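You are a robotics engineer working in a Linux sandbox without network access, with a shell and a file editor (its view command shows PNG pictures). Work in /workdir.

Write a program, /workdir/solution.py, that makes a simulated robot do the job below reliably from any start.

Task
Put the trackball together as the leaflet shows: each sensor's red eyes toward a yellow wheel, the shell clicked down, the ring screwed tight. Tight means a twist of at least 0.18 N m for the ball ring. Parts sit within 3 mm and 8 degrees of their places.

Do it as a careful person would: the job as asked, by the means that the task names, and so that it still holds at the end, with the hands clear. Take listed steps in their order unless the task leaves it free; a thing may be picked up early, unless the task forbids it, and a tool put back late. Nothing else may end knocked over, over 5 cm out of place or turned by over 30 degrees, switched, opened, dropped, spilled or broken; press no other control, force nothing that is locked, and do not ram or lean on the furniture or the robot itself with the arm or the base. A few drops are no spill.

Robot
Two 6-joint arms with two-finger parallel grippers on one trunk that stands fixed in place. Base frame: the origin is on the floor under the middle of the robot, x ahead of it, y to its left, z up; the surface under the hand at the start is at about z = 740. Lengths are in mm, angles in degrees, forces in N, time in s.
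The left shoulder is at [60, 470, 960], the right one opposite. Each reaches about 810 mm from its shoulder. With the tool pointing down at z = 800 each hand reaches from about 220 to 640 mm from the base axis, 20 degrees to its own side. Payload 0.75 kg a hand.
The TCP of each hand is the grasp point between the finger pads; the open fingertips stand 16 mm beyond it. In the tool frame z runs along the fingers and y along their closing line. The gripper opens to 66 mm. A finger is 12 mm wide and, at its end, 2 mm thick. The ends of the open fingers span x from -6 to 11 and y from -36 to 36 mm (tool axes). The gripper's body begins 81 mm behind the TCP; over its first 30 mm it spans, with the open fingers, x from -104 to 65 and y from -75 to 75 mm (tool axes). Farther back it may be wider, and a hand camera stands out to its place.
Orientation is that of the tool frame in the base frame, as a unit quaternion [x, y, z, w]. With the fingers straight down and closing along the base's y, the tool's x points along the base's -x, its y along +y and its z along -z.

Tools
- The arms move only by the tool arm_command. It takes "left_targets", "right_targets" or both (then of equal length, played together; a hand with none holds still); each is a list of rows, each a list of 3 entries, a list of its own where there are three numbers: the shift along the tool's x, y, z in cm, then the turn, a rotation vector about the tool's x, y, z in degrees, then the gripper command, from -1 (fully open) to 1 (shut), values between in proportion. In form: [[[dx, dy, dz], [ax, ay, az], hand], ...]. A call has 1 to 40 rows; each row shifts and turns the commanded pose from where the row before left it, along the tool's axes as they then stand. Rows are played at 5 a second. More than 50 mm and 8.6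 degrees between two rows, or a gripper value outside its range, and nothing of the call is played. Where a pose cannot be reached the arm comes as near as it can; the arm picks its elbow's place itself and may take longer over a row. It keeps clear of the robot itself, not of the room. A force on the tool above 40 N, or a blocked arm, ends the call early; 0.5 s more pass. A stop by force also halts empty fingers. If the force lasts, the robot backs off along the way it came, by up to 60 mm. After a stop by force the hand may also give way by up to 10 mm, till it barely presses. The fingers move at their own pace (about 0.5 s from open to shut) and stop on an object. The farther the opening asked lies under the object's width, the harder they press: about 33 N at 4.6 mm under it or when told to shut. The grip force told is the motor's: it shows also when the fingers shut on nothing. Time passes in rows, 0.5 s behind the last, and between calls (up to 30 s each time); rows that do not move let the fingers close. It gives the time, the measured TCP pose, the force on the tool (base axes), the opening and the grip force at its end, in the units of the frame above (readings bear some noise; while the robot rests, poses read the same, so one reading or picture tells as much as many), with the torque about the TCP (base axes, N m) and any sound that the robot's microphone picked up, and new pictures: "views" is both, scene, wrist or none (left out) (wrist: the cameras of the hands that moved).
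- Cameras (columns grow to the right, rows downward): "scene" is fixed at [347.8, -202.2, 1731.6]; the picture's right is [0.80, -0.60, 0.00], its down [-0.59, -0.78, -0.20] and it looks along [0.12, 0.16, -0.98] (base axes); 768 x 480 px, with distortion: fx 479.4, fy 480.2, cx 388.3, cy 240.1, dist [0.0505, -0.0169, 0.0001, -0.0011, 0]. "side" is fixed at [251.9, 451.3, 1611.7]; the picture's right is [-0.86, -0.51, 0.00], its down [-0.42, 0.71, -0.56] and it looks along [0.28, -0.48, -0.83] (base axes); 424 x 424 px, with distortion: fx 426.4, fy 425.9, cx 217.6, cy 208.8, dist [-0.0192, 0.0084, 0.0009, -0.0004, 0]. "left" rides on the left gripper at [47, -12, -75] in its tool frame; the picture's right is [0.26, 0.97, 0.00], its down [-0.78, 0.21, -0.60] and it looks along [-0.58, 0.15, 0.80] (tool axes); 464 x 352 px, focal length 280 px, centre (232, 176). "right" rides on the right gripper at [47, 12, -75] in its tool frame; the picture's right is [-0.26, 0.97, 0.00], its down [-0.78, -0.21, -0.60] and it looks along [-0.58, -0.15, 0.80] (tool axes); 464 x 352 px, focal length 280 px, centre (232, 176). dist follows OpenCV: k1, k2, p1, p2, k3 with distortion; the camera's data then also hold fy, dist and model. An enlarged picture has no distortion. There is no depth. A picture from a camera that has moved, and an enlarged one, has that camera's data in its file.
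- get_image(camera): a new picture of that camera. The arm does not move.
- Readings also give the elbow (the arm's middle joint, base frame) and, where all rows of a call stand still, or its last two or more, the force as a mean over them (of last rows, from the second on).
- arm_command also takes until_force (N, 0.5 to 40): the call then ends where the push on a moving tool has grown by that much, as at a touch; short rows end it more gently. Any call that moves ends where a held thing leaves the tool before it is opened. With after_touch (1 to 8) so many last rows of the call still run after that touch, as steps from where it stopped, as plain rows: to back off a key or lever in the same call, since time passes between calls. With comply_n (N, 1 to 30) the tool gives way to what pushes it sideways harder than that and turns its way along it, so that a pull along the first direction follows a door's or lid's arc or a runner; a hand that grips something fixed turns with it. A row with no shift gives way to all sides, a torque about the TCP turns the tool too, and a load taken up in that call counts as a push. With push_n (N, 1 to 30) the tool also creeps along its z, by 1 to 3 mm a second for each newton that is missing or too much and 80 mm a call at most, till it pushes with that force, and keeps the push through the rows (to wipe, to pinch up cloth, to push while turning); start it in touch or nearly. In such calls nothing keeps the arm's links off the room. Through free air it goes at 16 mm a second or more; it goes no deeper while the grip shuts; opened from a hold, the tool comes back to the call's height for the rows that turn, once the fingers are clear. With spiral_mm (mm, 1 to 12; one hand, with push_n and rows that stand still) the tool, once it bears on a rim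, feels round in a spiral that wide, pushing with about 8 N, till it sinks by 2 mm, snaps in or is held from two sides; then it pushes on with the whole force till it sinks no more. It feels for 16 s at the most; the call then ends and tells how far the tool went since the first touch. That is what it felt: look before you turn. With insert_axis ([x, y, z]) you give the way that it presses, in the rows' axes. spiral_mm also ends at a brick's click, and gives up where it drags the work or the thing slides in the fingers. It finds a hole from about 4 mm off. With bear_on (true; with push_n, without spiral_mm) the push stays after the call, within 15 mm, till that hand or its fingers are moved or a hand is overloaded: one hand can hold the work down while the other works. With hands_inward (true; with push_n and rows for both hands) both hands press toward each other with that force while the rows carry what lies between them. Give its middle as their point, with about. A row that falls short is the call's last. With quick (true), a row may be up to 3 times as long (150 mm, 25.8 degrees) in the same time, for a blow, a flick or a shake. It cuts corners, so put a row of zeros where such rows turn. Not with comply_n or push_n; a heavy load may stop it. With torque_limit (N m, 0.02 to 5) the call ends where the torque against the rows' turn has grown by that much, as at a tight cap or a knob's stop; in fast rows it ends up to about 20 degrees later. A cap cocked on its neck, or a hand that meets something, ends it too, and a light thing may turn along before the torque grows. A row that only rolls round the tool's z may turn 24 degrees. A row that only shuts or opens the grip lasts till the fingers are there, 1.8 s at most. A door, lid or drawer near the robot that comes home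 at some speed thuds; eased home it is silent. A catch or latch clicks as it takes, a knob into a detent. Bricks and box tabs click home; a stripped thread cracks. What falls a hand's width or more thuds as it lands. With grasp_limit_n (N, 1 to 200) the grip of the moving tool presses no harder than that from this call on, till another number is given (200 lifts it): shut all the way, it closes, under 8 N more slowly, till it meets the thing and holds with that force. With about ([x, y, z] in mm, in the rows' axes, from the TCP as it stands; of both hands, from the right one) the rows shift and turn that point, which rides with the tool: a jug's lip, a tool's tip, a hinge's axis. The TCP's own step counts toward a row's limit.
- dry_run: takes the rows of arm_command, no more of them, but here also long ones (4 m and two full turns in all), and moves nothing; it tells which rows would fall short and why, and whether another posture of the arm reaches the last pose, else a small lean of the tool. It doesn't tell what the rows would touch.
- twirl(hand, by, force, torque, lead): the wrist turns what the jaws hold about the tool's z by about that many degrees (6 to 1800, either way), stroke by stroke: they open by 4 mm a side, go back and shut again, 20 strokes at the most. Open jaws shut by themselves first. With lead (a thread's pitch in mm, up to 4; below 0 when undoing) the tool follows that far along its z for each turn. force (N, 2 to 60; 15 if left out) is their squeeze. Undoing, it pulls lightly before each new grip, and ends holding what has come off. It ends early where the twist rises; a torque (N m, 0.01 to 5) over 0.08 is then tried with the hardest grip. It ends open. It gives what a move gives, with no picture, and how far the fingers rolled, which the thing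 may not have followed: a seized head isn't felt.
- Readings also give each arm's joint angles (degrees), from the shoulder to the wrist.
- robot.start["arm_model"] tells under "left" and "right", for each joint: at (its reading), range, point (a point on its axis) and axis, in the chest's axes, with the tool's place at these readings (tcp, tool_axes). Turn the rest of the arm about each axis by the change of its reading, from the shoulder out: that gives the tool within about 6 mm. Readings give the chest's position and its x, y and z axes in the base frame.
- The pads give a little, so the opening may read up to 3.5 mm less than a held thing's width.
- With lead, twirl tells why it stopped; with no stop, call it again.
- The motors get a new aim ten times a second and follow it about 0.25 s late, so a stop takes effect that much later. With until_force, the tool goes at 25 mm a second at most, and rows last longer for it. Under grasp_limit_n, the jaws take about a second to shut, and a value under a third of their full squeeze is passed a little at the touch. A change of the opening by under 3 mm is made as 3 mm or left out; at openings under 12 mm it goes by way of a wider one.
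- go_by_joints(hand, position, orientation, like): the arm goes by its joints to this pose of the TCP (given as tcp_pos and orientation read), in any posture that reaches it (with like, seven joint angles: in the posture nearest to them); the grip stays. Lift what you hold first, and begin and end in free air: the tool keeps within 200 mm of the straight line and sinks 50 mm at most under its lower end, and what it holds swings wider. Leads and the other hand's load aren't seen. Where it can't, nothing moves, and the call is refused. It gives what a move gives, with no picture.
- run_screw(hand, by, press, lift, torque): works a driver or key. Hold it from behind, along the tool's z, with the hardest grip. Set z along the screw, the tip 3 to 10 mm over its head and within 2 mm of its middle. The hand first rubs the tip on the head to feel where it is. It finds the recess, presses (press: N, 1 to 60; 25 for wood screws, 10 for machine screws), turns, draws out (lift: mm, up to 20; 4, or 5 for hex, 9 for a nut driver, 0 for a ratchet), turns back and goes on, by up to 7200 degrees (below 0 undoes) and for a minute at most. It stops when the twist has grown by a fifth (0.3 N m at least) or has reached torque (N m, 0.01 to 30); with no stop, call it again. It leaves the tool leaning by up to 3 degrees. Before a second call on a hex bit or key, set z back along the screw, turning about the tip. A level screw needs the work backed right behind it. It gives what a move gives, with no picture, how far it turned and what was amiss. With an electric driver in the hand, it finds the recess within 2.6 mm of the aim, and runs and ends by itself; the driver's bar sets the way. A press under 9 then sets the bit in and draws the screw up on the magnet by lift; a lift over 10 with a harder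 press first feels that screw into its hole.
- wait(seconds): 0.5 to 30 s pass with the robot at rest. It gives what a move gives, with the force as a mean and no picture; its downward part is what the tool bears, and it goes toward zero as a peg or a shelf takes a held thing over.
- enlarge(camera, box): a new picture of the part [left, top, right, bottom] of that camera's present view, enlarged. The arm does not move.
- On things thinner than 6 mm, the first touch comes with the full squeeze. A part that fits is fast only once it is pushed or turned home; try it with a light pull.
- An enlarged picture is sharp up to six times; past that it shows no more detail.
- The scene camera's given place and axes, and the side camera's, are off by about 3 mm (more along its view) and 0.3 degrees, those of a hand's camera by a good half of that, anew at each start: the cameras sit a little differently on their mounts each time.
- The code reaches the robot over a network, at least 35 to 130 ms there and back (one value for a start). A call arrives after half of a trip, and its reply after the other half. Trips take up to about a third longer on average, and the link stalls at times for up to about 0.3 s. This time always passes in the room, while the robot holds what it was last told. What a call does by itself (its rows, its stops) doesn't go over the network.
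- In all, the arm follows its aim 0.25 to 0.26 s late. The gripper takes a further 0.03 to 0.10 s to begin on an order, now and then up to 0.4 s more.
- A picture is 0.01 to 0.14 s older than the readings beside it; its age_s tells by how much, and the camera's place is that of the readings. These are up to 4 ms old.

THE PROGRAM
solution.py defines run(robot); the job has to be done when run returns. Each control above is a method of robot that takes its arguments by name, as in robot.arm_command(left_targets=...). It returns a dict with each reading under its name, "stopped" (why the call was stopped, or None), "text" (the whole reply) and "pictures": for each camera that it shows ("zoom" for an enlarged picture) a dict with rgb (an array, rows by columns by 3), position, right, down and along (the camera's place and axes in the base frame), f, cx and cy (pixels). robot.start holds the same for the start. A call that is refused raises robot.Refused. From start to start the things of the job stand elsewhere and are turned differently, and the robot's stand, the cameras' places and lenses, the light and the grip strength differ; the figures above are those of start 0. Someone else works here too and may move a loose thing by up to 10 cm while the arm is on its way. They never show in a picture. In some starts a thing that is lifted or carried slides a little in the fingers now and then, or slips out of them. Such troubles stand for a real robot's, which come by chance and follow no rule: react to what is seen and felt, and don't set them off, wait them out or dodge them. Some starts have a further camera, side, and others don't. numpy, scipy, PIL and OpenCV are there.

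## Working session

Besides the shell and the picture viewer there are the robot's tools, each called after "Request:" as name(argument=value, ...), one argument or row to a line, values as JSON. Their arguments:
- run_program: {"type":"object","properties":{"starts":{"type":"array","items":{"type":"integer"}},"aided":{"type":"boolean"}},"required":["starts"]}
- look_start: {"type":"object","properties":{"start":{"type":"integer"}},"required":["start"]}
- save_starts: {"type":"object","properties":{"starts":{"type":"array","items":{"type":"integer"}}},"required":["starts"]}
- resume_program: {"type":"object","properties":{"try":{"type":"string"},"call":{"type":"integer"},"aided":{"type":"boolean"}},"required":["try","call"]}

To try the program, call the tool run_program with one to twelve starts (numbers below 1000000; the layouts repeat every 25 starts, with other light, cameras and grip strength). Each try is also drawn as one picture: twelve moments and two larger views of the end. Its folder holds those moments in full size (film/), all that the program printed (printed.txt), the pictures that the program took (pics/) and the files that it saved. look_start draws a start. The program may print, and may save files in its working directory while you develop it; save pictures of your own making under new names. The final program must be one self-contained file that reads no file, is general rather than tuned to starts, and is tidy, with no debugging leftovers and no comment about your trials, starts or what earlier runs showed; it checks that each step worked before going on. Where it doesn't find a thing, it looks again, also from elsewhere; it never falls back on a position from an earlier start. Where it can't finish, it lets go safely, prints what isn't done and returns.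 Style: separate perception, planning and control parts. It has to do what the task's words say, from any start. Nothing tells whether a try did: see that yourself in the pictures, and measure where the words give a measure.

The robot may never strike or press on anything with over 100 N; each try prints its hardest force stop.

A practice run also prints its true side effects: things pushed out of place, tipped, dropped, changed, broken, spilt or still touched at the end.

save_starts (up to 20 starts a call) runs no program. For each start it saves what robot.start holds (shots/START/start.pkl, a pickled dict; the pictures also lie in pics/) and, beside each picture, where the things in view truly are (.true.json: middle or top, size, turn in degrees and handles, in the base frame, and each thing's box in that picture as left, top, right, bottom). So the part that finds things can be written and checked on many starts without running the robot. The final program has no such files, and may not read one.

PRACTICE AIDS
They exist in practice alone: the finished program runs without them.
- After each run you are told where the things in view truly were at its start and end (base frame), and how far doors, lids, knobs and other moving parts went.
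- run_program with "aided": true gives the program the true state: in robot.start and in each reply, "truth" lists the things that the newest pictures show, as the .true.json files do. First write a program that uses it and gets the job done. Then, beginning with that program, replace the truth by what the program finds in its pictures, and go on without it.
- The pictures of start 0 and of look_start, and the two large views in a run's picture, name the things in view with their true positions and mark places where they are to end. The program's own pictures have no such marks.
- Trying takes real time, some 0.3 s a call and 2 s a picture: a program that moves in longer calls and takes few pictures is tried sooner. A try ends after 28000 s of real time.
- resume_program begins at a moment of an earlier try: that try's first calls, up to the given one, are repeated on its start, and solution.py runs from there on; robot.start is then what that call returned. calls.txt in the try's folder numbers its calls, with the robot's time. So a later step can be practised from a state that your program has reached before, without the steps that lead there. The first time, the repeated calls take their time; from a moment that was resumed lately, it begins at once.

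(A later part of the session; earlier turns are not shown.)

View /tmp/slips072b.png

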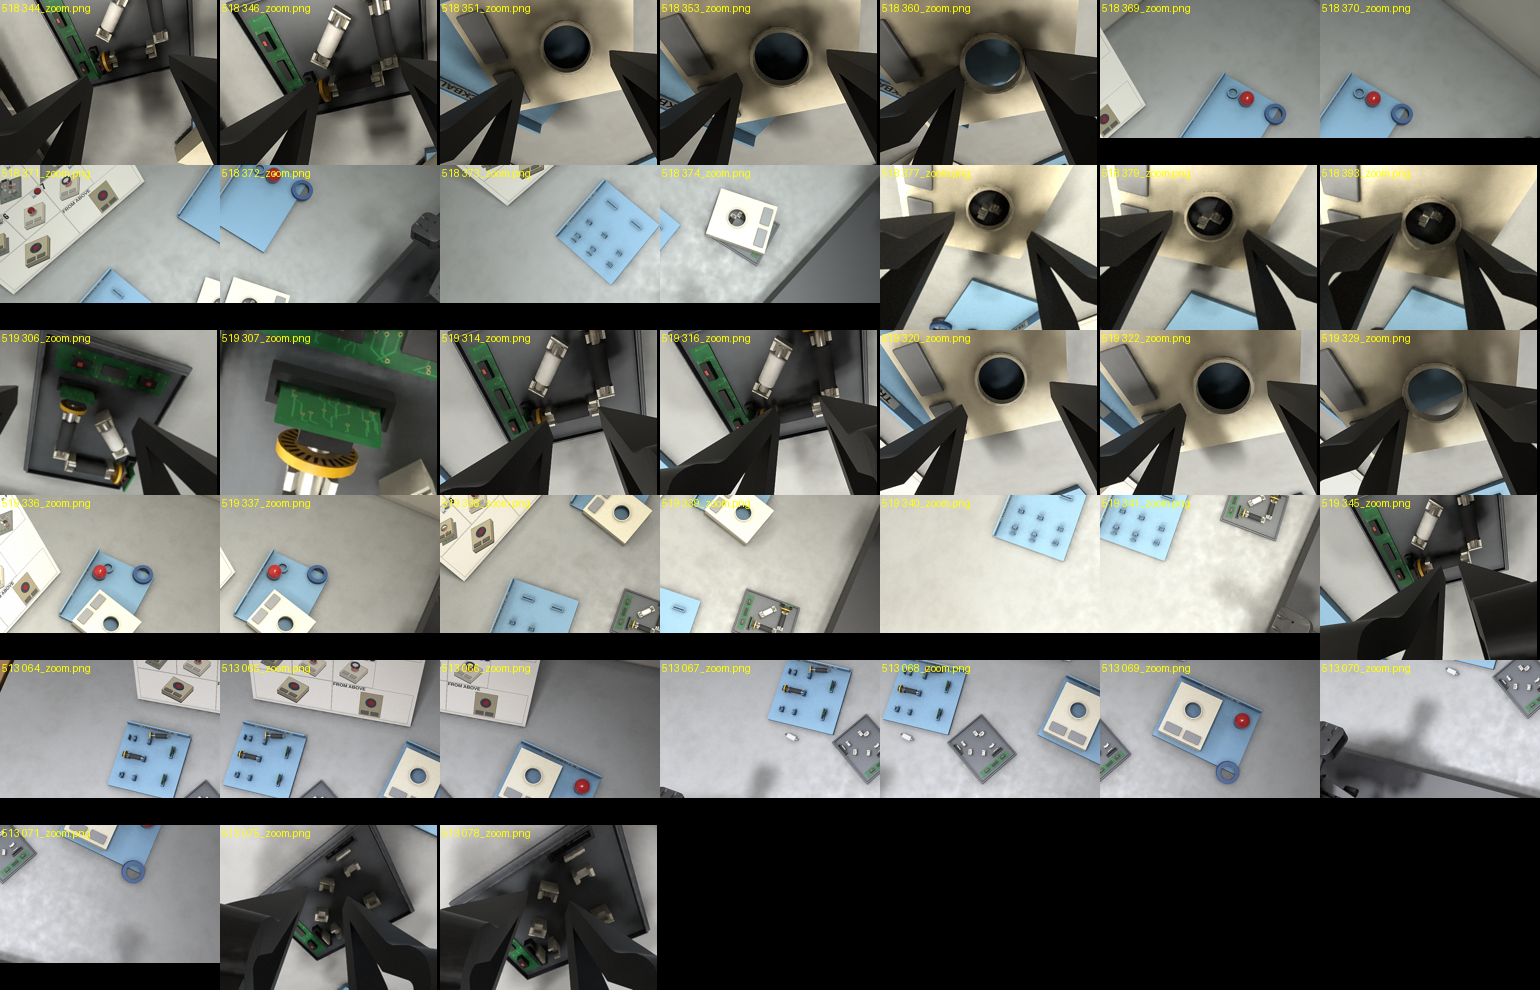

